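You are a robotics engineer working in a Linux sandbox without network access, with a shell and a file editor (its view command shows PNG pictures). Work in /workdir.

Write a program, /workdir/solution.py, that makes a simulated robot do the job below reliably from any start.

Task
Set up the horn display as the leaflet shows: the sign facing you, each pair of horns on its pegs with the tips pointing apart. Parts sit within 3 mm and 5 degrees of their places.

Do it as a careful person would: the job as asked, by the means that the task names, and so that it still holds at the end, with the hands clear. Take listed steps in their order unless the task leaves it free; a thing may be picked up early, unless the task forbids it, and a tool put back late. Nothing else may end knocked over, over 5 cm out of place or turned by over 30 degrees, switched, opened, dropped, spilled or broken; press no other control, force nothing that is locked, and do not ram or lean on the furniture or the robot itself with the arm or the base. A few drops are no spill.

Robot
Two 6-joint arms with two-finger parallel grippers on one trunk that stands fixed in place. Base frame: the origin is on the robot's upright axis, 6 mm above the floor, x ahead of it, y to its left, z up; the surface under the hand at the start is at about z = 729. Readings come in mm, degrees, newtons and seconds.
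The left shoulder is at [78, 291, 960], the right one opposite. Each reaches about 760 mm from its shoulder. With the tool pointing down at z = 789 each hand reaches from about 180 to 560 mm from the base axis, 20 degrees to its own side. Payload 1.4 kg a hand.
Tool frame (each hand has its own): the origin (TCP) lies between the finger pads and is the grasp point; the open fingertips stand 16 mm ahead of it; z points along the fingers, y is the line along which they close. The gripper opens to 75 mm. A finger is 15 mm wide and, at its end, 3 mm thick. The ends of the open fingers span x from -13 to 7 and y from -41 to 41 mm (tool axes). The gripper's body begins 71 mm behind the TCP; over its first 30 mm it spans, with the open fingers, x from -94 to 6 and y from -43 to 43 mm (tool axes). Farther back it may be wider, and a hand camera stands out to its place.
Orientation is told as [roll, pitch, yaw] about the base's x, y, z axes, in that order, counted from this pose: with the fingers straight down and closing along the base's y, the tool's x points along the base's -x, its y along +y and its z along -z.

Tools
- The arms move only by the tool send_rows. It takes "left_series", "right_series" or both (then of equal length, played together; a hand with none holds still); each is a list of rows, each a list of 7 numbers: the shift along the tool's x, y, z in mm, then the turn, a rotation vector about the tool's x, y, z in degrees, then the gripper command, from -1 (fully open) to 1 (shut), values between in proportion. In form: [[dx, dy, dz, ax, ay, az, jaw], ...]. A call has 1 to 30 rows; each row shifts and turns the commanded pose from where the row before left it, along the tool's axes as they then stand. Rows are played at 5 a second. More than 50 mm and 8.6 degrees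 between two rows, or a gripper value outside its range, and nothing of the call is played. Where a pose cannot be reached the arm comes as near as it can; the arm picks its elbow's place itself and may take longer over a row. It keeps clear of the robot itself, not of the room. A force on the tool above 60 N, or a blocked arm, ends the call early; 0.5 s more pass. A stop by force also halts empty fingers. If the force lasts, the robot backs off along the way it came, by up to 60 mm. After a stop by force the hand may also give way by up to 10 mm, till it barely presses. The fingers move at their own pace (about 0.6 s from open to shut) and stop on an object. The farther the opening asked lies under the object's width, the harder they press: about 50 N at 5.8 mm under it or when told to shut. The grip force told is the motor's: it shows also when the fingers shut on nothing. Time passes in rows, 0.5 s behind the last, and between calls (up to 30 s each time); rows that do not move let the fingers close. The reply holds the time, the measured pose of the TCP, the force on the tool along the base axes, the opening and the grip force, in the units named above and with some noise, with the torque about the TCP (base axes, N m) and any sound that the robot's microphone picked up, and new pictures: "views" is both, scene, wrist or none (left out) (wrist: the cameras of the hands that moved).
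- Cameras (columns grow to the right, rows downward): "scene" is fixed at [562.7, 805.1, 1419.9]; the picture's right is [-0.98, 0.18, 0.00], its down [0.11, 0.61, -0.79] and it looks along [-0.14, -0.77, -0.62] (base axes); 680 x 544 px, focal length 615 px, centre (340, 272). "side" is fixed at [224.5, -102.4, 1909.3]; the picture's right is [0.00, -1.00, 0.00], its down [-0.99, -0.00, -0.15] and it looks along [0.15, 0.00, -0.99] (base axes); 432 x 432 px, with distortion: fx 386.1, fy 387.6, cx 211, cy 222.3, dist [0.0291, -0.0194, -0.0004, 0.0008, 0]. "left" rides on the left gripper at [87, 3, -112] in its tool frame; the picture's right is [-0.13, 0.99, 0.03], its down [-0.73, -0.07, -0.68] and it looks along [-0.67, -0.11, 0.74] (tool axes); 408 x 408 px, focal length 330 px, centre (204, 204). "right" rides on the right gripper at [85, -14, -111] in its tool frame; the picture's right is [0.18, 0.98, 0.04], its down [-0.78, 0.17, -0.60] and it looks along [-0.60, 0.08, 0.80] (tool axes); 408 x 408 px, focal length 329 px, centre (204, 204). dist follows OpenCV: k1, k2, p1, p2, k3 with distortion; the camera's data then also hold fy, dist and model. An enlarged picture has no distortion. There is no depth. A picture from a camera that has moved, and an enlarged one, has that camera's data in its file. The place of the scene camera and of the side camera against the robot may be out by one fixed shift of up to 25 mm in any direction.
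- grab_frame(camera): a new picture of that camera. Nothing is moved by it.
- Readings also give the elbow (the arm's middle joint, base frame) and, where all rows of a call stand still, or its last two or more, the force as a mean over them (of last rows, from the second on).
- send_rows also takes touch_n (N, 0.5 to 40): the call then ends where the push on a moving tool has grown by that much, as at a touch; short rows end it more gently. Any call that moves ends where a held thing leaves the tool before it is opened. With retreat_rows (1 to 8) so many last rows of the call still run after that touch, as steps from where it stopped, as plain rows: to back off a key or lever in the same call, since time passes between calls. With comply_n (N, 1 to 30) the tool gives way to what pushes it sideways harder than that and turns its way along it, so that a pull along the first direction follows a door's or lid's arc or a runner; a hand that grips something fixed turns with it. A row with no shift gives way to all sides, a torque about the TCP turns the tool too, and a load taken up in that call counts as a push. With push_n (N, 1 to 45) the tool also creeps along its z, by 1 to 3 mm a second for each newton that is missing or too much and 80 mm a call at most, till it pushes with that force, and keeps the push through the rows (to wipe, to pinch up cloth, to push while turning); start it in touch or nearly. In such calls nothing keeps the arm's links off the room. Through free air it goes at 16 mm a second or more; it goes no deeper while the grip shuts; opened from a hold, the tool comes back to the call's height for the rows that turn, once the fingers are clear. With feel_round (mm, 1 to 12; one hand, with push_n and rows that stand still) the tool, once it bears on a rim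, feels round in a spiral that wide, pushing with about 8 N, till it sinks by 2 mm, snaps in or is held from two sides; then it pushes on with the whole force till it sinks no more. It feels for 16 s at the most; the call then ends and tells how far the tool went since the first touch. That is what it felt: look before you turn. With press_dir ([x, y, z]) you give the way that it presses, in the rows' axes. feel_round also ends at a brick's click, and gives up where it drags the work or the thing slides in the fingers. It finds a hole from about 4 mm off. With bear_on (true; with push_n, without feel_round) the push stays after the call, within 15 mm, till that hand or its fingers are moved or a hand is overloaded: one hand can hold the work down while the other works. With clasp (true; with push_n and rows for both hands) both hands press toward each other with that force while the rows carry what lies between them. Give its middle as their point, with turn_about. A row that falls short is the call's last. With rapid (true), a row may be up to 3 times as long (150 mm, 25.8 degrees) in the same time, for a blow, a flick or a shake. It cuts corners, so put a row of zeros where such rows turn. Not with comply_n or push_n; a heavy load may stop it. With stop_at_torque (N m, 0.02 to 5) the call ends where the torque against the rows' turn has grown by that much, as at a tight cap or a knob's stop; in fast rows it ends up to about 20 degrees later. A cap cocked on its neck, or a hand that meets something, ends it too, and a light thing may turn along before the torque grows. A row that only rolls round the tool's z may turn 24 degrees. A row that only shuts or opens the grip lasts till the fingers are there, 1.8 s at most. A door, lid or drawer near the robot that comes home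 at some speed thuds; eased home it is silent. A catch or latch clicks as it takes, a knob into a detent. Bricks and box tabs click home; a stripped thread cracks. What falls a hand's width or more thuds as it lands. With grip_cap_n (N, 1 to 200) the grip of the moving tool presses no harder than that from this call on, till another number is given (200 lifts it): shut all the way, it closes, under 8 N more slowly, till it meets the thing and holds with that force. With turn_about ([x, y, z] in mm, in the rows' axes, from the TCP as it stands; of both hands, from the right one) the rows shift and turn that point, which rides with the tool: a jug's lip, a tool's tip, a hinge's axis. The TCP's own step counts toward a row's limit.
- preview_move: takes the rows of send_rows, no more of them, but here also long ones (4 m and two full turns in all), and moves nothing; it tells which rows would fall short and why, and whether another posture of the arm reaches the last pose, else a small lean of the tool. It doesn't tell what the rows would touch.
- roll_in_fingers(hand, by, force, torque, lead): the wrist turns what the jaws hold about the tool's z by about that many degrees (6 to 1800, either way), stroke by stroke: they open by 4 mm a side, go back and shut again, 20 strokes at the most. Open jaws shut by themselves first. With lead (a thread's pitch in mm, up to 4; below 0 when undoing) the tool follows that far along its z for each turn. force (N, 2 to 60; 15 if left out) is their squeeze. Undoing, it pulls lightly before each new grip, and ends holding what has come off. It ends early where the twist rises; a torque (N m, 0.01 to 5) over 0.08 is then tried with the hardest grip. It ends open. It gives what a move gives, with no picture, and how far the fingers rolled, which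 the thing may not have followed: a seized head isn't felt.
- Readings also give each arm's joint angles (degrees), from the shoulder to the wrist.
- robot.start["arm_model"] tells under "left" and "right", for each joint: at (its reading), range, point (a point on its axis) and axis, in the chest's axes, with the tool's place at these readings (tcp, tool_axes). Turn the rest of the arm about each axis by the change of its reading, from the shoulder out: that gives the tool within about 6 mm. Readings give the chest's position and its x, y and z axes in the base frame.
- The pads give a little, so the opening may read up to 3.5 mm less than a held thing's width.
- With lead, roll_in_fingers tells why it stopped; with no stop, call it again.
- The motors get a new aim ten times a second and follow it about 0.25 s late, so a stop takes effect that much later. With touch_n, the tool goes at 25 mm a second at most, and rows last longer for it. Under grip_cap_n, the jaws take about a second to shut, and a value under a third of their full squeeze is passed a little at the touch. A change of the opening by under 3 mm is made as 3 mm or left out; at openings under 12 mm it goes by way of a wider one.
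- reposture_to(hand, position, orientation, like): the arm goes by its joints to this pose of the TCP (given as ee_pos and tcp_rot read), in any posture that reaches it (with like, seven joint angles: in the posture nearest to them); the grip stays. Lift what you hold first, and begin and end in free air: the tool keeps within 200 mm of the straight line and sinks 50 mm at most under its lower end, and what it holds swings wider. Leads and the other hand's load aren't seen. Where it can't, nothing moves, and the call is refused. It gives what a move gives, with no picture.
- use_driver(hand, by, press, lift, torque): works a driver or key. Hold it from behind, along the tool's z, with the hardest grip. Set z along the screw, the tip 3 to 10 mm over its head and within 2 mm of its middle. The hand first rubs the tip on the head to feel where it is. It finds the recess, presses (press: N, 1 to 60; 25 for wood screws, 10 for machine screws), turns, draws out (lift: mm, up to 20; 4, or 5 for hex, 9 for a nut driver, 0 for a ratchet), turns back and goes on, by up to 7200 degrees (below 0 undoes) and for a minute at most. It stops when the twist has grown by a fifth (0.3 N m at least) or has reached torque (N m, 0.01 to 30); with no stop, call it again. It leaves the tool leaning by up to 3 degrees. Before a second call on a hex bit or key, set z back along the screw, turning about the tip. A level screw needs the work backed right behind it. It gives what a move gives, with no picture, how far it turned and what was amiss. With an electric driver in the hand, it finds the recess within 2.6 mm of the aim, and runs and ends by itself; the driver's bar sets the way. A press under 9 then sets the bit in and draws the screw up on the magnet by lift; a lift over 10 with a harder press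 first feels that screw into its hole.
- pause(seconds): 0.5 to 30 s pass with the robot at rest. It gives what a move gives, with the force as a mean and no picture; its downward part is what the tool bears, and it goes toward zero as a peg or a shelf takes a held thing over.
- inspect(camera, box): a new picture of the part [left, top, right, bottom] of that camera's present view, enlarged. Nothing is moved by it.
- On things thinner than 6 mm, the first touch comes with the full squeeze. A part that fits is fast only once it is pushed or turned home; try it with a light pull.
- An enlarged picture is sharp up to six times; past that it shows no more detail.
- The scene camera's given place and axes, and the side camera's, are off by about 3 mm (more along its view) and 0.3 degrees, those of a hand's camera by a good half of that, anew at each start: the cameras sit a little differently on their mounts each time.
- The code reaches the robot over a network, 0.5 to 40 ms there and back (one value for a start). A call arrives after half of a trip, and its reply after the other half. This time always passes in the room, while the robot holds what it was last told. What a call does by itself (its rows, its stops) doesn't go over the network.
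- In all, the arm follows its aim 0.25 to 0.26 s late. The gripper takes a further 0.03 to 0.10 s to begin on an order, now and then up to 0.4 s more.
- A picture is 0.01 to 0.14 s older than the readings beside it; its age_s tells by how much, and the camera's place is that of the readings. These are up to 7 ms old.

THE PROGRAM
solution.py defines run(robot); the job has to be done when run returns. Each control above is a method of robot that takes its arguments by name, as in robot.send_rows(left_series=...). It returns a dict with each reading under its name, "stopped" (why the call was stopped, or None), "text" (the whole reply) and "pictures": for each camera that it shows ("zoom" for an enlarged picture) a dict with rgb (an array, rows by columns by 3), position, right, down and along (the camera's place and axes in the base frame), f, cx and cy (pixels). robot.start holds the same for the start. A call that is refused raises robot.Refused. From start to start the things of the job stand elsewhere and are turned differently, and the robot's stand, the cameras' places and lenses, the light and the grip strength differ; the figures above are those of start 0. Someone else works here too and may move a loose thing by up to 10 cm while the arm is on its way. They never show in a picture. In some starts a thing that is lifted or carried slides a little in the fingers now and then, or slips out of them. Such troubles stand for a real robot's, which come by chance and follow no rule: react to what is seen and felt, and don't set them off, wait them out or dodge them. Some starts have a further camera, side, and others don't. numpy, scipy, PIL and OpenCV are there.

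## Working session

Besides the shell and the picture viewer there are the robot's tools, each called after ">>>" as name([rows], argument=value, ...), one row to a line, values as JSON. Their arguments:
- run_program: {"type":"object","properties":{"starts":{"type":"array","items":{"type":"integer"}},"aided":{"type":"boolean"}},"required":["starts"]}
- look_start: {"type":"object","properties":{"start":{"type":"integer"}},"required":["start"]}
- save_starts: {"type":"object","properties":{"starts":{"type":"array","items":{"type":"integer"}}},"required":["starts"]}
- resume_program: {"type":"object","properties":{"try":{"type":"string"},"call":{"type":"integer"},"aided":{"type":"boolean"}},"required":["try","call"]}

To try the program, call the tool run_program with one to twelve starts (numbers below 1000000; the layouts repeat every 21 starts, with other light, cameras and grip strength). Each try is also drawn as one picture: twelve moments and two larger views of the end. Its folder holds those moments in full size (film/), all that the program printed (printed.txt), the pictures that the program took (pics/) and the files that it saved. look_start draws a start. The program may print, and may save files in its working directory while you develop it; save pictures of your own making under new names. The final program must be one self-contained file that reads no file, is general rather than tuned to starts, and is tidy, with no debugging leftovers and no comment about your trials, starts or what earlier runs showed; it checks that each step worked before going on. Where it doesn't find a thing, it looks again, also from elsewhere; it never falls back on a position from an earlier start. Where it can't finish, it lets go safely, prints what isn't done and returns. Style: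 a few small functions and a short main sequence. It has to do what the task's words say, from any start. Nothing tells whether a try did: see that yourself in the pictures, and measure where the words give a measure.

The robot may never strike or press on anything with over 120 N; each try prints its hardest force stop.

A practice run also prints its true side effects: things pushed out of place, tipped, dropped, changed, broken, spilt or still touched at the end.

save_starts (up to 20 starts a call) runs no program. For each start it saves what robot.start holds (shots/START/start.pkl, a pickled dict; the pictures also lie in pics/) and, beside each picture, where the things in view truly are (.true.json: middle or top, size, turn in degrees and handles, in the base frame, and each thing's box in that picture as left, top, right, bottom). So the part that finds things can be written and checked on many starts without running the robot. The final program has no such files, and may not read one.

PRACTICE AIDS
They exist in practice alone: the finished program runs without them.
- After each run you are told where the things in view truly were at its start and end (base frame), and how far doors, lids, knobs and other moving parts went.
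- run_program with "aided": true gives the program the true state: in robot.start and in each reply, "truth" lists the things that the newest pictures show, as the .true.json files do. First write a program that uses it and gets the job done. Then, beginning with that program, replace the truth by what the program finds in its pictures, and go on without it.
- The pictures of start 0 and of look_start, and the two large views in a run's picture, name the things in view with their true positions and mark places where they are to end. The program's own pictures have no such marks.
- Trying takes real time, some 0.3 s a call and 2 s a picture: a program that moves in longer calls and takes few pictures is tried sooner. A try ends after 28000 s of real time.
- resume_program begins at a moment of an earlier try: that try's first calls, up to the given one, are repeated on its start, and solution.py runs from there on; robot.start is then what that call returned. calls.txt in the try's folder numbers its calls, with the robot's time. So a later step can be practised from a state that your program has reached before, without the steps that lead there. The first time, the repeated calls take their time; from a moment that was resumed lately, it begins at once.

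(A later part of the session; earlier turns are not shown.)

```bash
cd /workdir && cat src/plan.py
```

```text
# ---------------------------------------------------------------- choosing grips
# A grip: the tool's pose on the part, how the open hand stands aside from that pose,
# how the part is tilted when it is put down, the width held, and a cost.
GRIP = np.dtype([*((name, float, (4, 4)) for name in ("pose", "aside", "tilt")), ("width", float), ("cost", float)])
SPARE = {"side": 26, "sign": 24, "shelf": 10, "horn": 11}
HOVER = {"side": (0, 0, 32), "sign": (0, 0, 46), "shelf": (-10, 0, 30), "horn": (0, 0, 26)}
MOUTH = {"side": -TENON_DEPTH, "sign": 0.0, "shelf": -SHELF_THICK, "horn": 0.0}
LEANS = {"shelf": {0: 0, 2: 0.5, 4: 1.1, 6: 2, 8: 3.7, 10: 6.7}, "sign": {2: 0, 5: 0.5, 8: 1.3, 10: 2.5, 12: 4.5, 14: 7, 16: 11}}
STAND_OFF, SIGN_ENTRY = 50.0, 22.0
Move = collections.namedtuple("Move", "cost how arm grip target next_grip", defaults=[None] * 5)
NO_MOVE = Move(np.inf)


def cheapest(moves):
    return min([NO_MOVE, *moves], key=lambda move: move.cost)


def dearer(move, extra):
    return move._replace(cost=move.cost + extra)


def grip_list(poses, widths, costs):
    return np.rec.fromarrays([poses, *[np.broadcast_to(np.eye(4), np.shape(poses))] * 2, widths, costs], GRIP)


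def joined(lists):
    return np.concatenate(lists).view(np.recarray)


def grips_at(spots, turns, pitches, depth):
    """Grips on spots (x, y, z, width, cost) so far ahead of the tool's origin, pitched about the jaws' line."""
    spots, R = np.array(spots, float), (turns[:, None] @ rot(np.outer(pitches, Y)) @ DOWN).reshape(-1, 3, 3)
    T = pose(spots[:, None, :3], R) @ pose(-depth * Z)
    return grip_list(T.reshape(-1, 4, 4), *np.repeat(spots[:, 3:], len(R), 0).T)


def horn_grips(cell, height, fan, depth):
    """Grips all round a horn at some height, square to its bend."""
    (centre, lower), (radius, _) = horn_line(np.array([height, height - 7]) / HORN_HEIGHT)
    bend = rot(np.degrees(np.arctan2(centre[0] - lower[0], 7)) * Y)
    spot = (*centre * cell.scale, 2 * radius * cell.scale, (height / 20) ** 2 + ((depth - 7) / 4) ** 2)
    grips, rings = grips_at([spot], bend @ rot(np.outer(range(6, 360, 12), Z)), range(-fan, fan + 1, 6), depth), cell.shape("horn").rings
    x, _, z = apply(inv(grips.pose), rings[:, :3]).T
    covered = (z < 16) & (z - 20 < x) & (x < FINGER_FRONT)
    grips.width = np.maximum(grips.width, 2 * (rings[:, 3:4] * covered).max(0))
    return grips[grips.width < spot[3] + 4.5]


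def edge_pinches(cell, turns, side):
    """Grips across the lying sign, which the jaws barely span: one finger goes down first and draws up to its edge."""
    height, tip = SIGN_HEIGHT * cell.scale, np.array([0, side * FULL_OPEN / 2, 16])
    spots = [(0, y, height / 2, min(height + 3, FULL_OPEN), 3 + (y / 50) ** 2) for y in range(-75, 76, 15)]
    grips = grips_at(spots, turns, [middle + pitch for middle in (90, -90) for pitch in range(-20, 21, 10)], 14)
    grips.pose = grips.pose @ pose(-side * (FULL_OPEN - height + 4) / 2 * Y)
    grips.aside = pose(tip + 6 * side * Y, rot(5 * side * X)) @ pose(-tip)
    return grips


@functools.lru_cache(maxsize=None)
def all_grips(cell, arm, kind, pinches=False):
    """The grips that fit a kind of part, cheaper where they hold it better; pinches are with the fingertips."""
    k, fan = np.array([cell.scale] * 4 + [1]), range(-114, 115, 6)
    along_x, along_y, along_z = rot([90 * Z, -90 * Z]), rot([0 * Z, 180 * Z]), rot([90 * X, -90 * X])
    if kind == "side":
        faces = [(x, 0, z, SIDE_THICK, (x / 45) ** 2) for x, z in (
            (-40, 18), (-15, 20), (0, 40), (0, 62), (20, 40), (20, 62), (45, 30), (45, 60), (52, 85), (52, 108))]
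        sets = [grips_at(faces * k, along_y, fan, 4),
                grips_at([(NOTCH_X, 0, z, 27, 2.5) for z in (96, 112)] * k, along_x, fan, 12)]
    elif kind == "sign":
        faces = [(0, y, z, SIGN_THICK, (y / 70) ** 2 + 0.3 * (z > 60)) for y in range(-132, 133, 12) for z in (30, 46, 56, 63)]
        sets = [grips_at(faces * k, along_x, fan, 4)] + [edge_pinches(cell, along_z, side) for side in (1, -1) if pinches]
    elif kind == "shelf":
        edges = [(0, y, z, SHELF_WIDTH, (y / 50) ** 2) for y in range(-105, 106, 15) for z in (-4, -2)]
        faces = [(-17, y, -SHELF_THICK / 2, SHELF_THICK, (y / 70) ** 2 + 0.5) for y in range(-80, 81, 20)]
        front = grips_at(faces * k, along_z, range(-140, -39, 10), 4)
        sets = [front, grip_list(turn(180 * Z) @ front.pose, front.width, front.cost)]
        for lean in (0, -4, 4):
            sets.append(grips_at(edges * k, along_x, range(-60, 61, 5 if lean == 0 else 15), 9))
            sets[-1].aside = pose(9 * Z, rot(lean * sets[-1].pose[:, 1, :3])) @ pose(-9 * Z)
            sets[-1].cost += abs(lean) / 8
        sets += [grips_at(edges * k, along_x, range(135, 226, 15), 12)] * pinches
    else:
        sets = [horn_grips(cell, height, 120, 7) for height in (12, 17, 24, 31)]
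        sets += [horn_grips(cell, height, 156, depth) for height in (8, 18, 29, 42) for depth in (11, 14, 17) if pinches]
    grips, part = joined(sets), [Frame(np.eye(4), cell.shape(kind))]
    for level, gap in ((-15, 1), (-62, 6)):
        grips = grips[clearance(carried(grips.pose, arm.opened(grips.width)[:, arm.hand_balls[:, 2] < level]), part) > gap]
    return grips


def leaning(kind, grips, sense):
    """Each grip with the board leaning by each of the small angles at which it still goes home."""
    (angles, costs), pivot = np.tile(np.transpose(list(LEANS[kind].items())), len(grips)), MOUTH[kind] * Z
    grips = np.repeat(grips, len(LEANS[kind]))
    if len(grips):
        grips.tilt = pose(pivot, rot(np.outer(sense * angles, Y))) @ pose(-pivot)
        grips.cost += costs
    return grips


def standable(arm, grips):
    """The grips with which a horn can be stood up, at worst tipped so little that it rights itself."""
    if not len(grips):
        return grips
    tips, grips = np.arange(0, 22, 3), grips.copy()
    axes = unit(np.cross(grips.pose[:, :3, 2], -Z))
    tipped = pose(np.multiply.outer(HORN_GIRTH[0] * np.sin(np.radians(tips)), Z)[:, None],
                  rot(np.multiply.outer(tips, axes).reshape(-1, 3)).reshape(len(tips), -1, 3, 3))
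    balls = arm.opened(grips.width)
    gaps = np.array([(apply(T @ grips.pose, balls[..., :3])[..., 2] - balls[..., 3]).min(-1) for T in tipped])
    choice = ((tips[:, None] / 10) ** 2 + 6 * np.exp(-gaps / 2)).argmin(0), np.arange(len(grips))
    grips.tilt, grips.cost = tipped[choice], grips.cost + (tips[choice[0]] / 10) ** 2
    return grips[gaps[choice] > 1]


def rate(cell, arm, thing, poses, grips, stations=5):
    """The cost of having the thing in each grip at each pose.

    It is high where joints or fingers have little room, and where a step has failed before.
    The arm has to reach so many stations: hovering, halfway down, there, and twice backed off.
    """
    T, lift = poses[:, None] @ (grips.tilt @ grips.pose), HOVER[thing.kind][2] * Z
    body = arm.hand_balls[arm.hand_balls[:, 3] > 15]
    floors = np.minimum(cell.grounded(poses[:, :3, 3])[:, 2:], cell.mat.world[2, 3])
    above = (T[..., 2, :3] @ body[:, :3].T + T[..., 2, 3:] - body[:, 3]).min(-1) > floors - 1
    room = np.zeros(above.shape)
    room[above] = arm.reach(pose(lift) @ T[above])[1]
    costs, at = np.where(room > 1, grips.cost + 12 / np.maximum(room, 1), np.inf), np.nonzero(room > 1)
    if stations > 1 and len(at[0]):
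        shut, opened = T[at], T[at] @ grips.aside[at[1]]
        postures, rooms = arm.reach(np.array([pose(lift) @ shut, pose(lift / 2) @ shut]
                                             + [opened @ pose(-back * STAND_OFF * Z) for back in (0, 0.4, 1)]))
        room = rooms[:stations].min(0)
        obstacles = cell.obstacles(thing) + cell.other(arm).parts(cell.other(arm).rest)
        gaps = np.where(room > 1, 12.0, -9)
        for station in (2, 0, 1, 3, 4):
            live = gaps > -1
            if live.any():
                balls = arm.balls(postures[station, live], grips.width[at[1][live]] + SPARE[thing.kind] * (station > 1))
                gaps[live] = np.minimum(gaps[live], arm.gaps(postures[station, live], balls, obstacles, 12).min(1))
        cramped = 12 / np.maximum(room, 1) + 6 * np.exp(-np.maximum(gaps, -1) / 2) + (rooms.min(0) < 1)
        tried = sum(np.exp(-(((T[at] - mishap) * [2, 2, 2, 0.01]) ** 2).sum((1, 2))) for mishap in cell.mishaps)
        costs[at] = np.where(gaps > -1, grips.cost[at[1]] + cramped + tried, np.inf)
    return costs


def usable(cell, arm, thing, T, grips, stations=5):
    """The grips that work on the thing at a pose, with the cost of that added."""
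    grips = grips.copy()
    if len(grips):
        grips.cost = rate(cell, arm, thing, T[None], grips, stations)[0]
    return grips[np.isfinite(grips.cost)]


def ways_to_take(cell, arm, thing):
    """The grips that work on a loose thing. Beside a lying horn, the lower finger opens less than the upper."""
    grips = joined([all_grips(cell, arm, thing.kind, not upright(thing)), *cell.last_grips.get(thing, [])])
    if thing.kind == "horn" and not upright(thing):
        slopes = (thing.T @ grips.pose)[:, 2, 1]
        grips.aside = pose(np.outer(np.clip(1.6 * slopes, -0.85, 0.85) * SPARE["horn"] / 2, Y))
    return usable(cell, arm, thing, thing.T, grips)


def mounting(cell, arm, thing, T, grips):
    """The grips with which the thing can be put in its place."""
    if thing.kind == "sign":
        grips, T = usable(cell, arm, thing, T @ turn(-SIGN_ENTRY * Y), grips[grips.width < 10], 3), pose(-8 * Z) @ T
    if thing.kind in LEANS:
        return usable(cell, arm, thing, T, leaning(thing.kind, grips, -np.sign(T[0, 0])), 3)
    return usable(cell, arm, thing, T, grips)


def some(cell, grips, count=50):
    """A varied choice among the cheaper grips."""
    return grips[np.argsort(grips.cost - 0.8 * cell.random.gumbel(size=len(grips)))[:count]]


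def crowding(gaps):
    return np.where(gaps > 12, 600 / (gaps ** 2 + 1), np.inf)


def plan_hand_over(cell, thing, giver, first, taker, second):
    """The cheapest way to pass the thing from hand to hand in the air."""
    first, second, random, best = some(cell, first), some(cell, second), cell.random, NO_MOVE
    if not (len(first) and len(second)):
        return best
    spare, backs = SPARE[thing.kind], pose(np.outer((0, -STAND_OFF), Z))[:, None]
    hands = carried(second.pose @ backs, taker.opened(second.width + spare))
    pairs = np.array([crowding(clearance(hands, giver.hand_parts(grip.pose, grip.width + spare), 60).min(0)) for grip in first])
    R = rot(random.normal(0, 35, (900, 3))) @ rot(np.outer(random.uniform(0, 360, 900), Z))
    poses = pose(random.uniform((280, -150, 950), (560, 150, 1150), (900, 3)), R) @ pose(-thing.shape.middle)
    poses = poses[clearance(carried(poses, thing.shape.balls), cell.obstacles(thing)) > 25]
    sides = (giver, first), (taker, second)
    hopes = [(giving[:, None] + pairs + taking).min() for giving, taking in zip(
        *(rate(cell, arm, thing, poses, grips, 1) for arm, grips in sides))]
    poses = poses[np.argsort(hopes)[:20]]
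    for T, giving, taking in zip(poses, *(rate(cell, arm, thing, poses, grips) for arm, grips in sides)):
        balls = taker.balls(taker.reach(T @ second.pose @ backs)[0], second.width + spare)
        hopes = giving + (pairs + taking).min(1)
        for i in np.argsort(hopes)[:5]:
            if hopes[i] < best.cost:
                parts = giver.parts(giver.reach(T @ first.pose[i])[0], first.width[i] + spare)
                costs = giving[i] + taking + crowding(clearance(balls, parts, 60).min(0))
                best = cheapest([best, Move(costs.min(), "hand over", giver, first[i], T, second[costs.argmin()])])
    return best


def plan_board_regrip(cell, thing, entries, exits):
    """Pass the board to the other hand: for good, or else to get it back in a better grip."""
    exits = [(arm, grip_list(grips.pose, grips.width, grips.cost)) for arm, grips in exits]
    best = cheapest(plan_hand_over(cell, thing, *entry, *exit) for entry in entries for exit in exits if entry[0] is not exit[0])
    for (arm, first), (last, second), _ in itertools.product(entries, exits, range(4)):
        if arm is last and len(first) and len(second) and best.cost > 8 + second.cost.min():
            helper = cell.other(arm)
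            back = plan_hand_over(cell, thing, helper, all_grips(cell, helper, thing.kind), arm, second)
            if back.arm:
                between_grip = grip_list([back.grip.pose], [back.grip.width], [back.cost])
                best = cheapest([best, plan_hand_over(cell, thing, arm, first, helper, between_grip)])
    return best


def plan_set_down(cell, thing, giver, first, taker, second, stances):
    """The cheapest way to set the thing down in one of the stances and take it anew."""
    spots = cell.bare_spots[clearance(np.insert(cell.bare_spots + 15 * Z, 3, 0, 1)[:, None], cell.others(thing), 50) > 42]
    if not (len(spots) and len(first) and len(second)):
        return NO_MOVE
    first, second = some(cell, first), some(cell, second)
    sides = (giver, first), (taker, grip_list(second.pose, second.width, second.cost))
    poses = pose(cell.random.choice(spots, 500)) @ cell.random.choice(spun(stances, range(0, 360, 10)), 500)
    poses = poses[clearance(carried(poses, thing.shape.balls), cell.others(thing) + cell.unknown) > 12]
    poses = poses[np.argsort(sum(rate(cell, arm, thing, poses, grips, 1).min(1) for arm, grips in sides))[:24]]
    return cheapest(Move(giving.min() + taking.min(), "set down", giver, first[giving.argmin()], T)
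                    for T, giving, taking in zip(poses, *(rate(cell, arm, thing, poses, grips) for arm, grips in sides)))


def plan_horn_regrip(cell, horn, entries, exits):
    """Stand the horn where it can be taken to its peg; else anywhere; else lay it where it can be stood up."""
    best, entries = NO_MOVE, [(arm, grips) for arm, grips in entries if len(grips)]
    upright = [(arm, standable(arm, some(cell, all_grips(cell, arm, "horn"), 600))) for arm in cell.arms]
    anyhow = [option for option, (_, grips) in zip(upright, exits) if len(grips)]
    for extra, options in ((0, exits), (7, anyhow)):
        for (giver, first), option in itertools.product(entries, options):
            if best.cost > extra + first.cost.min() + 3:
                move = plan_set_down(cell, horn, giver, standable(giver, first), *option, np.eye(4))
                best = cheapest([best, dearer(move, extra)])
    options = [(9, *option) for option in upright] + [(18, arm, all_grips(cell, arm, "horn")) for arm in cell.arms]
    for (extra, taker, second), (giver, first) in itertools.product(options, entries):
        if best.cost > extra + first.cost.min() + 5:
            second = second[second.pose[:, 2, 2] > -0.75]
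            move = plan_set_down(cell, horn, giver, first, taker, second, pose(4 * Z) @ lying(horn.shape))
            best = cheapest([best, dearer(move, extra)])
    return best


def plan_nudge(cell, sign, goal):
    """How to push the sign, which stands in the notches but off to one side, with the back of a finger on its end."""
    side, moves = np.copysign(1, offset(goal, sign.T)[1]), []
    turns = spun(turn(np.outer((15, 30, 45), -side * X))[:, None] @ turn(np.outer((0, 180), Z)), (-40, -20, 0, 20, 40))
    spots = [(0, side * LENGTH / 2 * cell.scale, z, 0, z / 60) for z in (30, 42, 54)]
    grips = grips_at(spots, turns[:, :3, :3], range(-90, 91, 15), 8)
    outward = side * grips.pose[:, 1, :3]
    grips.pose = grips.pose @ pose(np.outer(np.sign(outward[:, 1]) * SPARE["sign"] / 2, Y))
    grips.aside, grips.cost = pose(14 * outward), grips.cost + 3 * (1 - abs(outward[:, 1]))
    for arm in cell.arms:
        upper = arm.opened(SPARE["sign"])[arm.hand_balls[:, 2] < -15]
        free = usable(cell, arm, sign, sign.T, grips[clearance(carried(sign.T @ grips.pose, upper), [sign]) > 1])
        moves += [Move(grip.cost, "nudge", arm, grip, goal) for grip in free]
    return cheapest(moves)


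def plan(cell, thing, goal):
    """The next move that brings a thing, loose or in a hand, toward its goal."""
    holders = [arm for arm in cell.arms if arm.held is thing]
    if holders:
        entries = [(arm, grip_list([inv(thing.T)], [arm.opening], [0])) for arm in holders]
    elif thing.kind == "sign" and (abs(offset(goal[0], thing.T)) < (5, 20, 20, 5, 5, 5)).all():
        return plan_nudge(cell, thing, goal[0])
    else:
        entries = [(arm, ways_to_take(cell, arm, thing)) for arm in cell.arms]
    best = cheapest(Move(grips.cost.min(), "mount", arm, grips[grips.cost.argmin()], T)
                    for arm, first in entries for T in goal for grips in [mounting(cell, arm, thing, T, first)] if len(grips))
    best = dearer(best, sum(3 * arm.doubts ** 2 + 12 * (arm.opening < 19) for arm in holders if thing.kind == "horn"))
    if best.cost < 5 + 3 * len(holders):
        return best
    exits = [(arm, joined([mounting(cell, arm, thing, T, all_grips(cell, arm, thing.kind)) for T in goal])) for arm in cell.arms]
    regrip = plan_horn_regrip if thing.kind == "horn" else plan_board_regrip
    return cheapest([best, dearer(regrip(cell, thing, entries, exits), 1)])
```

```bash
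cd /workdir && cat src/survey.py
```

```text
# ---------------------------------------------------------------- finding the parts
KIT = {"shelf": 2, "sign": 1, "side": 2, "horn": 12}
# The shares of a part's edges that the pictures show where it surely is, and where it likely is.
SURE, LIKELY = 0.64, {"shelf": 0.52, "sign": 0.52, "side": 0.4, "horn": 0.62}
HORN_BALANCE = np.array([2.0, 0, 19.0])


def resting(shape, turns, gap=0.0):
    """Poses with these turns in which the shape's middle is over the origin and its lowest point at gap."""
    T = pose(R=turns)
    return pose(-apply(T, [shape.middle])[:, 0] * [1, 1, 0] + np.outer(gap - apply(T, shape.corners)[..., 2].min(1), Z)) @ T


def lying(horn):
    """How a horn's shape lies with its weight over the origin, rolled by each eighth of a turn."""
    rolls = [resting(horn, rot(np.outer(range(60, 125), Y)) @ rot(Z * roll)) for roll in range(0, 360, 45)]
    stable = np.array([poses[apply(poses, [HORN_BALANCE])[:, 0, 2].argmin()] for poses in rolls])
    return pose(-apply(stable, [HORN_BALANCE])[:, 0] * [1, 1, 0]) @ stable


def stances_of(kind, shape, fallen=False):
    """The ways in which a part may stand, lie or have fallen: for each, its poses and how far it may differ from them."""
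    if kind == "horn":
        return [(spun(np.eye(4), range(0, 360, 15)), (1.5, 1.5, 1.5, 0.2, 0.2, 6)),
                (spun(lying(shape), range(0, 360, 15)), (2, 2, 4, 5, 5, 12))]
    delivered = resting(shape, np.eye(3)[None], 8.0 * (kind == "shelf"))
    ways = [(spun(delivered, np.linspace(0, 360 if kind == "side" else 180, 60, False)), (2, 2, 2, 0.2, 0.2, 2))]
    falls = {"side": np.outer((90, -90), X), "sign": np.outer((90, -90), Y), "shelf": np.outer((0, 158, 90), Y)}[kind]
    return ways + [(spun(resting(shape, R[None], 6.0), range(0, 360, 3)), (4, 4, 6, 6, 6, 6)) for R in rot(falls) if fallen]


def nearest_views(cell, views, thing, most=6):
    """The views that show the thing best."""
    points = carried(thing.world, thing.shape.balls)[::3, :3]
    merits = [view.sees(points, cell.others(thing)).mean() * min(view.f / norm(view.eye - thing.middle), 1.3) for view in views]
    return [views[i] for i in np.argsort(merits)[::-1][:most] if merits[i] > 0.1]


def agreement(views, thing, scene):
    """The share of the thing's edges that the views show, each allowed to err a little."""
    marks = np.zeros((len(views), 2))
    for mark, view in zip(marks, views):
        seen = Frame(thing.world, thing.shape)
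        mark[:] = fit([view], [seen], {seen: loose(1, 0.3)}, [other for other in scene if other is not thing], 4)[0]
    return marks.prod(1).sum() / (marks[:, 1].sum() + 15)


def fit_in_views(cell, views, thing, sigma, scene):
    """Fit the thing to the views that show it best; returns the share of its edges met in them."""
    views = nearest_views(cell, views, thing)
    fit(views, [thing], {thing: sigma}, scene, 12, 1.0)
    return agreement(views, thing, scene)


def upright(thing):
    return thing.world[2, 2] > 0.9


def overlaps(thing, others):
    return clearance(carried(thing.world, thing.shape.balls), others) < -2.5


def candidates(cell, views, kind, tiles, wanted, variants=1):
    """Parts of a kind that the views show apart from the known things, the surest first, with their marks."""
    shape, found, chosen = cell.shape(kind), [], []
    for stances, sigma in stances_of(kind, shape, bool(cell.mishaps)):
        sure = [thing for mark, thing in chosen if mark > SURE]
        if len(sure) >= wanted:
            break
        most = 5 * (wanted - len(sure)) + 5
        for T in search(views, shape, stances, cell.grounded(tiles), cell.things + sure, 5, most, variants):
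            thing = Frame(T, shape, kind=kind)
            if not overlaps(thing, sure):
                found.append((fit_in_views(cell, views, thing, sigma, cell.things + sure), thing))
                sure += [thing] * int(found[-1][0] > SURE and variants == 1)
        chosen = []
        for mark, thing in sorted(found, key=lambda pair: -pair[0]):
            if not overlaps(thing, cell.things + [other for _, other in chosen]):
                chosen.append((mark, thing))
    return chosen


def find_leaflet(cell, views):
    """The leaflet, which leans back behind the base."""
    shape, foot = leaflet_shape(), cell.base.T @ pose((145, 0, -26))
    stances = spun(pose(R=foot[:3, :3] @ rot(-60 * Y)), range(-24, 25, 2))
    guesses = search(views, shape, stances, tiling(foot, (-70, 110), (-200, 200), 5), spread=7, most=3)
    return Frame(best_fit(views, shape, guesses, (4, 4, 2, 1, 1, 1), cell.things)[0], shape, kind="leaflet")


def stand_under(thing, level):
    """Room for the low holders or battens on which a board is delivered."""
    x, y, _ = np.ptp(thing.shape.corners, axis=0)
    width, length, height, middles = {"shelf": (x, y, 4, [0]), "side": (x - 44, y + 16, 14, [0]),
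                                      "sign": (x + 18, 28, 19, [-0.3 * y, 0.3 * y])}[thing.kind]
    foot = level - thing.T[2, 3]
    return Frame(thing.T, Shape([box(span(0, width), span(middle, length), (foot, foot + height)) for middle in middles]))


def sweep(cell, earlier=()):
    """Sightings of the whole bench, each half by its own hand."""
    sightings = []
    for arm, side in zip(cell.arms[::-1], (-1, 1)):
        for x, y in ((-140, 120), (50, 170), (90, 310), (-130, 300), (-100, 440), (100, 450)):
            points = apply(cell.base.T, (x, side * y, 1) + box((-60, 0, 60), (-70, 0, 70), [0]))
            for _ in range(2):
                if face(cell, arm, points, 360, [s.view for s in [*earlier, *sightings[-1:]]]):
                    sightings.append(Sighting(cell, arm))
        rest(cell, arm)
    return sightings


def stretch_out(cell):
    """Sightings of the base with each arm at full stretch, where it errs otherwise than when bent."""
    sightings, points = [], apply(cell.base.T, box((-90, 0, 90), (-200, -100, 0, 100, 200), [1]))
    for arm in cell.arms:
        for _ in range(4):
            if face(cell, arm, points, 360, [s.view for s in sightings], stretched=True):
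                sightings.append(Sighting(cell, arm))
        rest(cell, arm)
    return sightings


def close_views(cell, points, distance, count=2, facing=Z, margin=0.0):
    """Enlarged views of the points from several sides, by the nearer hand or else by the other."""
    nearer, views = cell.nearer_arm(points.mean(0)), []
    for arm in (nearer, cell.other(nearer)):
        rest(cell, cell.other(arm))
        while len(views) < count and face(cell, arm, points, distance, views, facing):
            views.append(cell.view(arm, np.vstack([points, points.mean(0) + margin * SPHERE])))
        if views:
            break
    return views


def examine(cell, kind, point, reach):
    """The likeliest part of a kind within reach of a point, and its mark, from a close look.

    A horn may have come to rest at any slant, so doubtful ones are tried in other attitudes.
    """
    extent = reach + cell.shape(kind).radius
    views = close_views(cell, point + box((-extent, 0, extent), (-extent, 0, extent), [0]), 130 + 1.6 * extent, 3)
    found = candidates(cell, views, kind, tiling(pose(point), (-reach, reach), (-reach, reach), 3), 1, 4)[:4] if views else []
    for i in list(range(len(found))) * 12 * (kind == "horn"):
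        if max(mark for mark, _ in found) < 0.72:
            change = pose(HORN_BALANCE) @ step(cell.random.normal(0, (3, 3, 3, 10, 10, 60))) @ pose(-HORN_BALANCE)
            horn = Frame(found[i][1].T @ change, cell.shape(kind), kind=kind)
            mark = fit_in_views(cell, views, horn, (4, 4, 4, 9, 9, 20), cell.things)
            if mark > found[i][0] + 0.02 and not overlaps(horn, cell.things + [cell.mat]):
                found[i] = mark, horn
    mark, thing = max(found, key=lambda pair: pair[0], default=(0.0, None))
    if thing and kind == "horn":
        thing.colour, = name_colours(horn_tint(cell, views, thing), list(COLOURS))
    return mark, thing


def find_parts(cell, sightings, kind):
    """Add the parts of a kind to the known things, doubtful ones after a closer look; tells whether all were found."""
    tiles = tiling(cell.base.T, (-240, 260), (-550, 550), 4) if kind == "horn" else tiling(cell.base.T, (-240, 130), (-400, 400), 6)
    missing = KIT[kind] - sum(thing.kind == kind for thing in cell.things)
    for leniency in (0, 0.03, 0.06):
        for mark, thing in candidates(cell, [s.view for s in sightings], kind, tiles, missing)[:missing + 3]:
            log('cand', kind, mark, thing.middle)
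            if mark < LIKELY[kind] + 0.03 or kind == "horn" and (mark < SURE or not upright(thing)):
                mark, thing = examine(cell, kind, thing.middle, 20)
                log('  examined', mark)
            if mark > LIKELY[kind] - leniency:
                cell.things.append(thing)
                missing -= 1
            if not missing:
                return True
        sightings += sweep(cell, sightings)
    print(f"Not found: {missing} of the {kind} parts.")
    return False


def find_again(cell, kind):
    """Forget the loose parts of a kind, and search the whole bench for them."""
    cell.things = [thing for thing in cell.things if thing.kind != kind or thing in cell.mounted]
    sightings = sweep(cell)
    find_parts(cell, sightings, kind)
    colour_horns(cell, [s.view for s in sightings])


def look_for(cell, thing, reach):
    """Find a loose thing anew near where it was, or else forget it."""
    cell.things.remove(thing)
    for distance in sorted({reach, 110}):
        mark, found = examine(cell, thing.kind, cell.grounded(thing.middle), distance)
        log('look_for', distance, mark, found and offset(thing.T, found.T), thing.colour, found and found.colour)
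        if mark > LIKELY[thing.kind] and found.colour == thing.colour:
            thing.T = found.T
            cell.things.append(thing)
            return


def follow_base(cell):
    """If the base has been pushed, let all that stands on its mat go along."""
    base = cell.base
    views = [cell.view(source, base.middle + 220 * SPHERE) for source in [*cell.cameras, *cell.arms]]
    views = nearest_views(cell, views, base)
    T, share = best_fit(views, base.shape, [apparent_base(cell, view) for view in views], (4, 4, 2, 0.3, 0.3, 2), cell.things[1:])
    log('follow_base', share, T is not None and offset(base.T, T), agreement(views, base, cell.things))
    if share > 0.45 and agreement(views, Frame(T, base.shape), cell.things[1:]) > agreement(views, base, cell.things) + 0.15:
        move = pose([*T[:2, 3], base.T[2, 3]], rot(Z * heading(T))) @ inv(base.T)
        for thing in cell.things + cell.unknown:
            if cell.grounded(thing.middle)[2] > cell.mat.world[2, 3] - 1:
                thing.T = move @ thing.T


def turn_lettering(cell, views, sign):
    """Turn the sign's frame so that the face with the lettering looks along its -x."""
    lettered = []
    for side in (-1, 1):
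        points = apply(sign.T, box([side * SIGN_THICK], np.linspace(-100, 100, 60), np.linspace(28, 50, 8)) * cell.scale)
        contrasts = []
        for view in views:
            seen = points[view.sees(points, cell.things, sign)]
            if len(seen) > 150 and side * unit(view.eye - sign.middle) @ sign.T[:3, 0] > 0.25:
                dark, light = np.percentile(view.sample(view.project(seen))[:, 0], (30, 93)) + 10
                contrasts.append(light / dark)
        lettered.append(np.median(contrasts or [1.5]))
    if lettered[1] > lettered[0]:
        sign.T = sign.T @ turn(Z * 180)


COLOURS = {"black": (0.22, 0.22, 0.23), "red": (0.65, 0.2, 0.2), "gold": (0.95, 0.72, 0.25),
           "green": (0.3, 0.55, 0.3), "white": (0.95, 0.95, 0.93), "blue": (0.25, 0.38, 0.75)}
MAT_GREY = 0.73


def tint(cell, views, thing, points, grey_points):
    """The colour at the points against that at some neutral points, as logarithms."""
    found = []
    for view in views:
        groups = [group[view.sees(group, cell.others(thing))] for group in (points, grey_points)]
        if min(map(len, groups)) > 2:
            own, grey = (np.log(np.median(view.sample(view.project(group)), 0) + 6.0) for group in groups)
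            found.append(own - grey)
    return np.median(found or [np.zeros(3)], 0)


def name_colours(tints, names):
    """Names for the tints, with each of the names used once at most."""
    misses = (np.reshape(tints, (-1, 1, 3)) - np.log([COLOURS[name] for name in names]).reshape(-1, 3)) @ CONTRAST
    return [names[j] for j in optimize.linear_sum_assignment(norm(misses) ** 2)[1]]


def horn_tint(cell, views, horn):
    around = cell.grounded(np.vstack([circle(horn.middle, radius, 40)[:, :3] for radius in (50, 70, 90)]))
    around[:, 2] = np.minimum(around[:, 2], cell.mat.world[2, 3]) + 1
    return tint(cell, nearest_views(cell, views, horn), horn, apply(horn.T, horn.shape.rings[5:20, :3]), around) + np.log(MAT_GREY)


def colour_horns(cell, views):
    """Share out among the loose horns the colours that are not mounted yet."""
    horns = [thing for thing in cell.things if thing.kind == "horn" and thing not in cell.mounted]
    names = collections.Counter(2 * list(COLOURS)) - collections.Counter(thing.colour for thing in cell.mounted)
    for horn, colour in zip(horns, name_colours([horn_tint(cell, views, horn) for horn in horns], list(names.elements()))):
        horn.colour = colour


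def read_leaflet(cell, views, leaflet):
    """The colours of the six pairs in the leaflet's plan: front row first, left before right."""
    plan = Frame(leaflet.T @ pose(PLAN_AT + Z), plan_shape())
    views = views + close_views(cell, plan.middle + 1.4 * (plan.corners - plan.middle) + 5 * Z, 280, 2, plan.T[:3, 2])
    views = nearest_views(cell, views, plan)
    if fit_in_views(cell, views, plan, loose(3, 1), cell.others(leaflet)) < 0.45:
        raise Trouble("the leaflet's plan could not be read")
    paper = apply(plan.T, box([49], np.linspace(-60, 60, 30), [0]))
    pairs = [box(span(x, 8), [y + d for y in pair for d in (-4, 4)], [0]) * PLAN_SCALE for x in ROW_X for pair in (PEG_Y[:2], PEG_Y[2:])]
    return name_colours([tint(cell, views, leaflet, apply(plan.T, points), paper) for points in pairs], list(COLOURS))


def note_bare_spots(cell, views):
    """Remember the spots on the bench that some view shows to be plain and bare."""
    spots = cell.grounded(apply(cell.base.T, box(range(-215, 100, 15), range(-480, 481, 15), [0])))
    patches = spots[:, None] + np.vstack([circle(Z, radius, 20)[:, :3] for radius in (8, 16, 24)])
    bare = np.zeros(len(spots), bool)
    for view in views:
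        near = np.flatnonzero(~bare & view.sees(spots + Z, cell.things))
        shades = np.log(view.sample(view.project(patches[near])) + 10.0) @ CONTRAST
        bare[near] = (np.ptp(shades, axis=1) < (0.3, 0.12, 0.16)).all(1) if len(near) else False
    level = np.ptp(cell.grounded(patches)[..., 2], axis=1) == 0
    cell.bare_spots = np.unique(np.vstack([cell.bare_spots, spots[bare & level]]), axis=0)


def furnish(cell):
    """Add the mat, the bench and the bounds of the work round the base."""
    bounds = [box((-900, 900), y, (-300, 900)) for y in ((-900, -630), (700, 900))]
    bench = box((-900, 600), (-700, 700), (-300, -(MAT_DEPTH + MAT_THICK) * cell.scale))
    cell.mat = Frame(pose(np.array([-58, 0, -MAT_DEPTH]) * cell.scale), mat_shape().scaled(cell.scale), cell.base)
    cell.fixtures += [Frame(np.eye(4), Shape(bounds + [bench]), cell.base), cell.mat]


def survey(cell):
    """Calibrate, find every part and read the leaflet; returns the colours of the six pairs."""
    sightings = calibrate(cell)
    furnish(cell)
    sightings += sweep(cell) + stretch_out(cell)
    for kind in ("shelf", "sign", "side"):
        if not find_parts(cell, sightings, kind):
            raise Trouble("the kit seems to be incomplete")
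    refine(cell, sightings)
    refine(cell, sightings)
    views = [s.view for s in sightings]
    fit(views, [cell.mat], {cell.mat: (6, 6, 0.3, 0, 0, 0.5)}, cell.things)
    leaflet = find_leaflet(cell, views)
    cell.things.append(leaflet)
    cell.unknown = [Frame(cell.base.T, Shape([box((-260, 600), (-700, 700), (-90, 55))]))]
    find_parts(cell, sightings, "horn")
    cell.unknown = [stand_under(thing, cell.mat.world[2, 3]) for thing in cell.things if thing.kind in ("shelf", "sign", "side")]
    for name in list(cell.cameras):
        calibrate_fixed_camera(cell, name)
    for sign in (thing for thing in cell.things if thing.kind == "sign"):
        turn_lettering(cell, views, sign)
    colour_horns(cell, [s.view for s in sightings])
    note_bare_spots(cell, views)
    for arm in cell.arms:
        arm.rest_toward(cell.base.middle)
    return read_leaflet(cell, views, leaflet)
```

```bash
cd /workdir && for r in 119 110; do echo "== $r"; n=$(grep -n "INJECTED DROP sign" runs/029_start$r/log.txt | head -1 | cut -d: -f1); tail -n +$n runs/029_start$r/log.txt | grep -E "^\[" | grep -v -E "ease|settle|follow_base" | head -42 | sed -E 's/\.0\b//g; s/\. /  /g; s/\.\]/]/g; s/, /,/g; s/\[ +/[/g; s/ +/ /g; s/\b0\././g' | cut -c1-140; done
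```

```text
== 119
[547] INJECTED DROP sign [-190.1 -15.8 30 ]
[549] TROUBLE test drop
[557] == hand over 8.21 right sign [-.3 -48.5 33.8] [0 -2.1 -9.8] [0 0 0]
[565] meas sign [.38,.33,.24,.55,.55,.47,.69,.65,.74,.86] [[.47,200]] seat [31.4 -2.4 -41.6 2.8 -6.1 -.9] piv [-.6 .3 -.7]
[565] TROUBLE the sign is not where it should be
[573] == hand over 8.14 right sign [3.9 -84 -4.2] [.5 -1 -9.9] [0 0 0]
[580] meas sign [.77,.69,.58,.72,.72,.78,.76,.77,.65,.6] [[.44,210]] seat [3.4 -.1 -.1 -1.2 .4 .9] piv [-.7 -.2 -.5]
[580] TROUBLE the sign is not where it should be
[588] == hand over 8.05 right sign [4 -87.4 -3.9] [.3 -1.1 -9.9] [0 0 0]
[596] meas sign [.87,.69,.58,.59,.7,.67,.76,.62,.31,.32] [[.46,230]] seat [-.2 -.1 0 .2 0 .1] piv [-.1 .1 -.1]
[596] TROUBLE the sign is not where it should be
[604] == hand over 8.38 right sign [4.1 -87.2 -3.9] [.3 -1.1 -9.9] [0 0 0]
[610] meas sign [.92,.51,.84,.76,.28,.64,.81,.73,.89,.88] [[.49,124]] seat [.2 .1 -0 1.2 -.3 -.5] piv [-0 .2 -.2]
[610] TROUBLE the sign is not where it should be
[618] == hand over 8.27 right sign [4 -87.5 -3.9] [.5 -1.1 -9.9] [0 0 0]
[626] meas sign [.72,.74,.69,.71,.65,.65,.78,.74,.69,.67] [[.44,265]] seat [-23.8 -1.2 4.1 -1.9 .5 0 ] piv [.8 0 .4]
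[626] TROUBLE the sign is not where it should be
[634] == hand over 5.22 right sign [74.9 -75.9 .4] [.2 -1.1 -9.9] [0 0 0]
[641] meas sign [.31,.29,.48,.39,.49,.54,.52,.49,.56,.5] [[.32,198]] seat [-21.7 24.7 11 -11.7 -2.3 -8.4] piv [-.5 -.4 -.3]
[641] TROUBLE the sign is not where it should be
[649] == hand over 4.69 right sign [82.6 -60.1 8.9] [-1.8 -.8 -9.8] [0 0 0]
[657] meas sign [.23,.18,.2,.15,.19,.81,.78,.75,.81,.87] [[.5,112]] seat [7.6 -.8 -44 2.5 2.2 -6.2] piv [.3 .4 .5]
[657] TROUBLE the sign is not where it should be
[665] == hand over 4.61 right sign [76.4 -73 -33.4] [-1.4 -1.2 -9.8] [0 0 0]
[672] meas sign [.38,.36,.24,.37,.33,.32,.23,.31,.32,.25] [[.21,277]] seat [.9 .6 -.4 -.7 .6 .2] piv [-.6 .2 -.2]
[672] TROUBLE the sign is not where it should be
[680] == hand over 6.89 right sign [36.5 -91.5 -25.1] [-1.5 -1.3 -9.8] [0 0 0]
[681] STOP stopped in row 8 (right hand): the arm was blocked; the commanded pose is now the measured one ht_grasp_force: 55
[681] TROUBLE the right arm was stopped (stopped in row 8 (right hand): the arm was blocked; the commanded pose is now the measured one)
[690] == hand over 6.6 right sign [30.8 -75 -26.4] [-1.5 -1.3 -9.8] [0 0 0]
[691] STOP stopped in row 8 (right hand): the arm was blocked; the commanded pose is now the measured one _grasp_force: 55.1
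[691] TROUBLE the right arm was stopped (stopped in row 8 (right hand): the arm was blocked; the commanded pose is now the measured one)
[700] == hand over 6.33 right sign [30.8 -75 -26.4] [-1.5 -1.3 -9.8] [0 0 0]
[706] meas sign [.22,.4,.52,.23,.64,.64,.55,.51,.63,.37] [[.39,87]] seat [-1.8 15.2 -32.9 2.6 32.5 1.4] piv [.7 -0 -0 ]
[706] TROUBLE the sign is not where it should be
[714] == set down 9.85 right sign [10.4 -92.7 -50.7] [-1.7 -6.4 -7.5] [0 0 0]
[721] down [82 12.8 .2 -9.4 -18.6 13.6]
[729] look_for 20 .22 [-27.3 -143.1 -5.9 -56.3 -60.8 -98.6] 
[732] STOP None 20.5,0,96.1,87.5,74.3,45.9]
[733] ##### sign 755.6
== 110
[627] INJECTED DROP sign [-126.6 1.3 19.3]
[629] TROUBLE test drop
[637] == mount 1.88 right sign [-.1 -12.1 34.2] [0 2.1 -9.8] [0 -2 0]
[643] meas sign [.8,1.55] [[.85,193]] seat [-6 -.1 19.4 0 1 -.1] piv [1.7 -.4 -.9]
[643] TROUBLE the sign has slid in the fingers
[651] == mount 3.05 right sign [-32.1 -35.8 49.3] [0 1.9 -9.8] [0 -2 0]
[657] meas sign [.42,.54,.47,.39,.55,.66,.64,.66,.7,.72] [[.41,203]] seat [-10.3 .8 -53.1 2 -22.2 -8.4] piv [.3 -.3 -.5]
[657] TROUBLE the sign is not where it should be
[665] == hand over 9.36 right sign [-25.9 1.3 10.5] [.9 5.4 -8.4] [0 0 0]
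[670] meas sign [.37,.34,.32,.31,.34,.29,.34,.29,.34,.28] [[.19,203]] seat [.8 -.5 -.5 -1.4 -2.4 1 ] piv [.1 .2 .3]
[670] TROUBLE the sign is not where it should be
[678] == hand over 9.21 right sign [-25.5 .8 9.6] [.8 5.8 -8.1] [0 0 0]
[683] meas sign [.39,.31,.69,.34,.66,.72,.75,.68,.76,.67] [[.43,175]] seat [-5 -18.9 -5.8 -.8 -16.6 10.3] piv [.2 .3 .4]
[683] TROUBLE the sign is not where it should be
[691] == hand over 10.01 right sign [-6.2 7.4 11.3] [.9 7.9 -6.1] [0 0 0]
[696] meas sign [.39,.43,.37,.34,.48,.51,.35,.41,.39,.4] [[.3,183]] seat [-10 -5.5 -6.6 -.7 1.1 5.1] piv [.6 -.1 -0 ]
[696] TROUBLE the sign is not where it should be
[704] == hand over 10.01 right sign [-10.3 10.5 4.2] [.8 7.7 -6.3] [0 0 0]
[709] meas sign [.34,.36,.41,.4,.41,.47,.51,.43,.39,.44] [[.27,212]] seat [-9.2 -8.3 15.2 -8.8 8.6 -8.2] piv [-.1 -.1 0 ]
[709] TROUBLE the sign is not where it should be
[717] == hand over 9.88 right sign [-.9 7.6 21.2] [-.7 6.7 -7.4] [0 0 0]
[722] meas sign [.38,.34,.6,.56,.39,.52,.35,.34,.46,.39] [[.32,217]] seat [-4.2 1.1 -.4 -.3 -17.7 .2] piv [0 .3 -.2]
[722] TROUBLE the sign is not where it should be
[730] == hand over 5.22 right sign [-1.9 10 24.6] [-.7 8.6 -5 ] [0 0 0]
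[737] meas sign [.86,.68,.62,.57,.82,.54,.71,.49,.58,.61] [[.44,238]] seat [.1 -.7 1.3 -.2 -1.2 1 ] piv [0 -.1 -.4]
[737] TROUBLE the sign is not where it should be
[745] == hand over 6.37 right sign [-1 8.9 25.1] [-.7 8.7 -4.9] [0 0 0]
[752] meas sign [.94,.46,.51,.55,.85,.52,.55,.6,.55,.62] [[.5,236]] seat [.6 -0 -0 -0 -1.9 .2] piv [-.2 .1 -.3]
[752] TROUBLE the sign is not where it should be
[760] == hand over 6.26 right sign [-1 8.6 24.6] [-.7 8.9 -4.6] [0 0 0]
[767] meas sign [.88,.66,.78,.67,.89,1.13,1.03,.72,1.57] [[.88,186]] seat [3.2 -.9 36.2 4.2 37.3 -.5] piv [.7 -.2 1.2]
[767] TROUBLE the sign has slid in the fingers
[775] == mount 3.03 right sign [-.2 -9.8 55.9] [0 4.3 -9 ] [0 -2 0]
[783] meas sign [1.7] [[.89,210]] seat [-.2 -.3 0 -.1 -0 -.1] piv [.1 -.2 -.1]
[784] sight 2 100 False
[789] meas sign [1.1,1.1,1.01] [[.88,240],[.18,307],[.2,328]] seat [0 .2 .2 -0 .4 -.1] piv [-2.1 3.7 -.6]
[789] off [12.5 2.8 41.7 .4 .3 .4]
[789] TROUBLE the place for the sign is not where it should be
[797] == set down .64 right sign [-.1 -9.7 56.2] [-0 4.2 -9.1] [0 0 0]
[804] meas sign [1.75] [[.91,270]] seat [-.1 0 0 .1 -0 .1] piv [-.1 -.2 -.2]
[815] down [.7 0 1.1 .2 -.1 -.1]
[825] look_for 20 .86 [2.4 -.9 -3.5 -.2 -.1 179.8] 
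```

```bash
cd /workdir && sed -n '/^def best_fit/,$p' src/vision.py; grep -n "^def \|^class " src/vision.py; sed -n '/^def fit/,/^def best_fit/p' src/vision.py | head -60
```

```text
5:def slopes(rows):
10:def camera_pose(picture):
15:class View:
68:def edge_peaks(view, pixels, normals, per_mm, reach, keep=5):
85:def edge_terms(view, thing, scene, free, wide, slack):
113:def best_guess(J, places, strengths, noise, guesses, moved, widths):
130:def wide_guess(terms, tries, random):
135:def guess_in_turn(groups, tries, random):
147:def fit(views, things, free, scene=(), tries=24, slack=0.0):
173:def loose(mm, degrees):
179:def edge_maps(view, scene, level, spread):
205:def score_tile(view, maps, free, shape, stances, spots):
222:def search(views, shape, stances, tiles, scene=(), spread=4.0, most=8, variants=1):
240:def tiling(frame, x, y, pitch):
248:def spun(stances, headings):
def fit(views, things, free, scene=(), tries=24, slack=0.0):
    """Move the free frames, each within about its six sigmas, till the things' edges meet the pictures'.

    Returns for each thing the share of its edges that were met, with every view counting, and how many points were seen.
    """
    start, random = {frame: frame.T for frame in free}, np.random.default_rng(0)
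    moved = np.zeros(6 * len(free))
    for wide, widths in ((2.5, (0.04, 0.02, 0)), (0.3, (0.04, 0.02, 0.01, 0)), (0, (0, 0, 0))):
        found = [(i, *seen) for view in views for i, thing in enumerate(things)
                 if (seen := edge_terms(view, thing, scene, free, wide, slack))]
        if not found:
            return np.zeros((len(things), 2))
        owners, groups, weights = zip(*found)
        terms, guesses = [np.concatenate(column) for column in zip(*groups)], [0 * moved]
        if wide > 1:
            guesses = [wide_guess(terms, tries, random)[0]]
            guesses += [guess_in_turn(groups, tries, random) for _ in range(3 * (len(free) > 1 < tries))]
        guess, _, met = best_guess(*terms, np.array(guesses), moved, widths)
        moved += guess
        for (frame, sigma), change in zip(free.items(), moved.reshape(-1, 6)):
            frame.T = start[frame] @ step(change * sigma)
    owners, weights = np.repeat(owners, list(map(len, weights))), np.concatenate(weights)
    hits, total, count = (np.bincount(owners, values, len(things)) for values in (met * weights, weights, None))
    return np.column_stack([hits / np.maximum(total, 1e-9), count])


def loose(mm, degrees):
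    return np.array([mm] * 3 + [degrees] * 3, float)



# ---------------------------------------------------------------- searching in pictures
def edge_maps(view, scene, level, spread):
    """For eight directions of an edge: how much more clearly than usual one runs near each pixel.

    Pixels where the level is hidden by the scene tell nothing, nor does the picture's rim.
    """
    image = cv2.GaussianBlur(np.log(view.rgb + np.float32(25)) @ CONTRAST, (0, 0), 0.9)
    dy, dx = np.gradient(image, axis=(0, 1))
    xx, xy, yy = (np.einsum("ijk,ijk->ij", a, b) for a, b in ((dx, dx), (dx, dy), (dy, dy)))
    power, angle = xx + yy, np.arctan2(2 * xy, xx - yy)
    strength = power / (power + 7 * np.exp(cv2.blur(np.log(power + 2e-6), (41, 41))))
    strength *= power > 0.6 * cv2.dilate(power, np.ones((3, 3)))
    pixels = np.stack(np.meshgrid(*(np.arange(3, size, 6) for size in view.size)), -1)
    rays = view.rays(pixels.reshape(-1, 2))
    depths = (level - view.eye[2]) / np.minimum(rays[:, 2], -0.05)
    free = view.sees(view.eye + rays * depths[:, None], scene) & (depths < 3.5 * view.f)
    free = cv2.resize(free.reshape(pixels.shape[:2]).astype(np.float32), tuple(view.size))
    free[[0, -1]] = free[:, [0, -1]] = 0
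    wide = int(np.clip(round(spread * view.f / np.median(depths)), 1, 12))
    maps = []
    for direction in np.arange(8, dtype=np.float32) * np.float32(np.pi / 4):
        near = strength * np.maximum(np.cos(angle - direction), 0) ** 3
        near = cv2.blur(cv2.dilate(near, np.ones((wide | 1,) * 2)), (wide + 1 | 1,) * 2)
        maps.append((120 * free * (near - cv2.blur(near, (10 * wide + 11,) * 2))).astype(np.int8))
    return np.array(maps), free > 0.5


def score_tile(view, maps, free, shape, stances, spots):
    """For each stance at each of some close spots: how much of its outline meets edges, and is in sight."""
```

```bash
cd /workdir && grep -n -E "^[A-Z_, ]+ = " src/shapes.py; sed -n '/^def side_shape/,/^def horn_line/p' src/shapes.py; grep follow_base runs/029_start110/log.txt | head -5;  grep follow_base runs/029_start119/log.txt | head -5
```

```text
2:SPHERE = unit([p for p in itertools.product(np.arange(-3.5, 4), repeat=3) if max(map(abs, p)) > 3])
128:LENGTH, BASE_DEPTH, BASE_HEIGHT = 288.0, 187.9, 17.3
129:SLOT_X, SLOT_Y, SIDE_THICK, TENON_DEPTH, TAB_HEIGHT, CHAMFER = 26.0, 126.7, 8.6, 14.4, 10.7, 1.6
130:ROW_X, STEP_Z, PEG_Y = (-68.9, -15.4, 38.3), (34.5, 77.7), (84.6, 34.5, -34.5, -84.6)
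131:SHELF_WIDTH, SHELF_THICK, PEG_HEIGHT, PEG_RADIUS = 49.9, 8.6, 10.4, 2.7
132:NOTCH_X, NOTCH_WIDTH, NOTCH_Z, POST_TOP = 52.6, 6.5, 121.1, 144.0
133:SIGN_THICK, SIGN_HEIGHT, SIGN_CUT = 5.75, 72.0, 9.3
134:MAT_DEPTH, MAT_THICK, PLAN_AT, PLAN_SCALE = 19.2, 10.6, (65.0, -125.0, 0.0), 0.475
135:HORN_FOOT, HORN_HEIGHT = 1.0, 64.7
136:HORN_LEAN = (0.0, 0.0, 0.77, 2.73, 5.83, 10.1, 15.66, 22.46)
137:HORN_GIRTH = (15.6, 14.93, 13.72, 11.85, 9.67, 6.94, 3.98, 0.65)
def side_shape():
    """The stepped side, post toward +x; its frame lies where its tenon begins."""
    y, end, post, riser, notch, (low, high) = span(0, SIDE_THICK), 66.2, 39.2, -14.5, span(NOTCH_X, NOTCH_WIDTH), STEP_Z
    turns = [(-end, 0), (end, POST_TOP), (notch[1], NOTCH_Z), (notch[0], POST_TOP), (post, high), (riser, low)]
    polygon = [p for (x, z), (_, before) in zip(turns, np.roll(turns, 1, 0)) for p in ((x, before), (x, z))]
    blocks = [((-end, end), low), ((riser, end), high), ((post, end), NOTCH_Z), ((post, notch[0]), POST_TOP),
              ((notch[1], end), POST_TOP)]
    body = Shape([box(x, y, (0, z)) for x, z in blocks], prism(polygon, 1, *y))
    tabs = [tongue(x - SLOT_X, 23.0, z, TAB_HEIGHT) for x, z in zip(ROW_X[1:], STEP_Z)]
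    return sum(tabs, body + tongue(0, 67.2, 0, -TENON_DEPTH))


def sign_shape():
    """The sign, lettering toward -x; its frame lies in the middle of its lower edge."""
    x, y = span(0, SIGN_THICK), span(0, LENGTH)
    cuts = [p for a, b in (span(-SLOT_Y, 10.6), span(SLOT_Y, 10.6))
            for p in ((a, 0), (a, SIGN_CUT), (b, SIGN_CUT), (b, 0))]
    polygon = [(y[0], 0)] + cuts + [(y[1], 0), (y[1], SIGN_HEIGHT), (y[0], SIGN_HEIGHT)]
    blocks = [box(x, y, (SIGN_CUT, SIGN_HEIGHT))] + [
        box(x, (polygon[i][0], polygon[i + 1][0]), (0, SIGN_HEIGHT)) for i in (0, 4, 8)]
    return Shape(blocks, prism(polygon, 0, *x))


def base_shape():
    return board(BASE_DEPTH, BASE_HEIGHT, span(SLOT_X, 68.0), 9.35) + pegs(ROW_X[0])


def shelf_shape():
    return board(SHELF_WIDTH, SHELF_THICK, span(0, 23.9), 9.35) + pegs(0)


def horn_line(t):
[160] follow_base 0.64 [-0.1  0.3 -0.7 -0.2  0.2  0. ] 0.78
[298] follow_base 0.66 [ 0.  -0.3 -0.9 -0.2  0.4 -0. ] 0.75
[323] follow_base 0.66 [ 0.  -0.3 -0.9 -0.2  0.4  0. ] 0.75
[637] follow_base 0.64 [ 0.1  0.3 -0.4 -0.1  0.3 -0. ] 0.76
[651] follow_base 0.66 [13.7  0.2 -2.   0.6  0.1 -4.1] 0.17
[255] follow_base 0.6 [-0.5  0.1 -0.1  0.  -0.   0.2] 0.71
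[268] follow_base 0.66 [-0.5  0.2  0.1  0.  -0.1  0.2] 0.78
[557] follow_base 0.67 [-0.6 -0.1  0.2  0.1  0.3  0. ] 0.77
[573] follow_base 0.72 [-0.6  0.1  0.5  0.1  0.2  0.1] 0.79
[588] follow_base 0.73 [-0.6  0.1  0.5  0.1  0.2  0.1] 0.79
```

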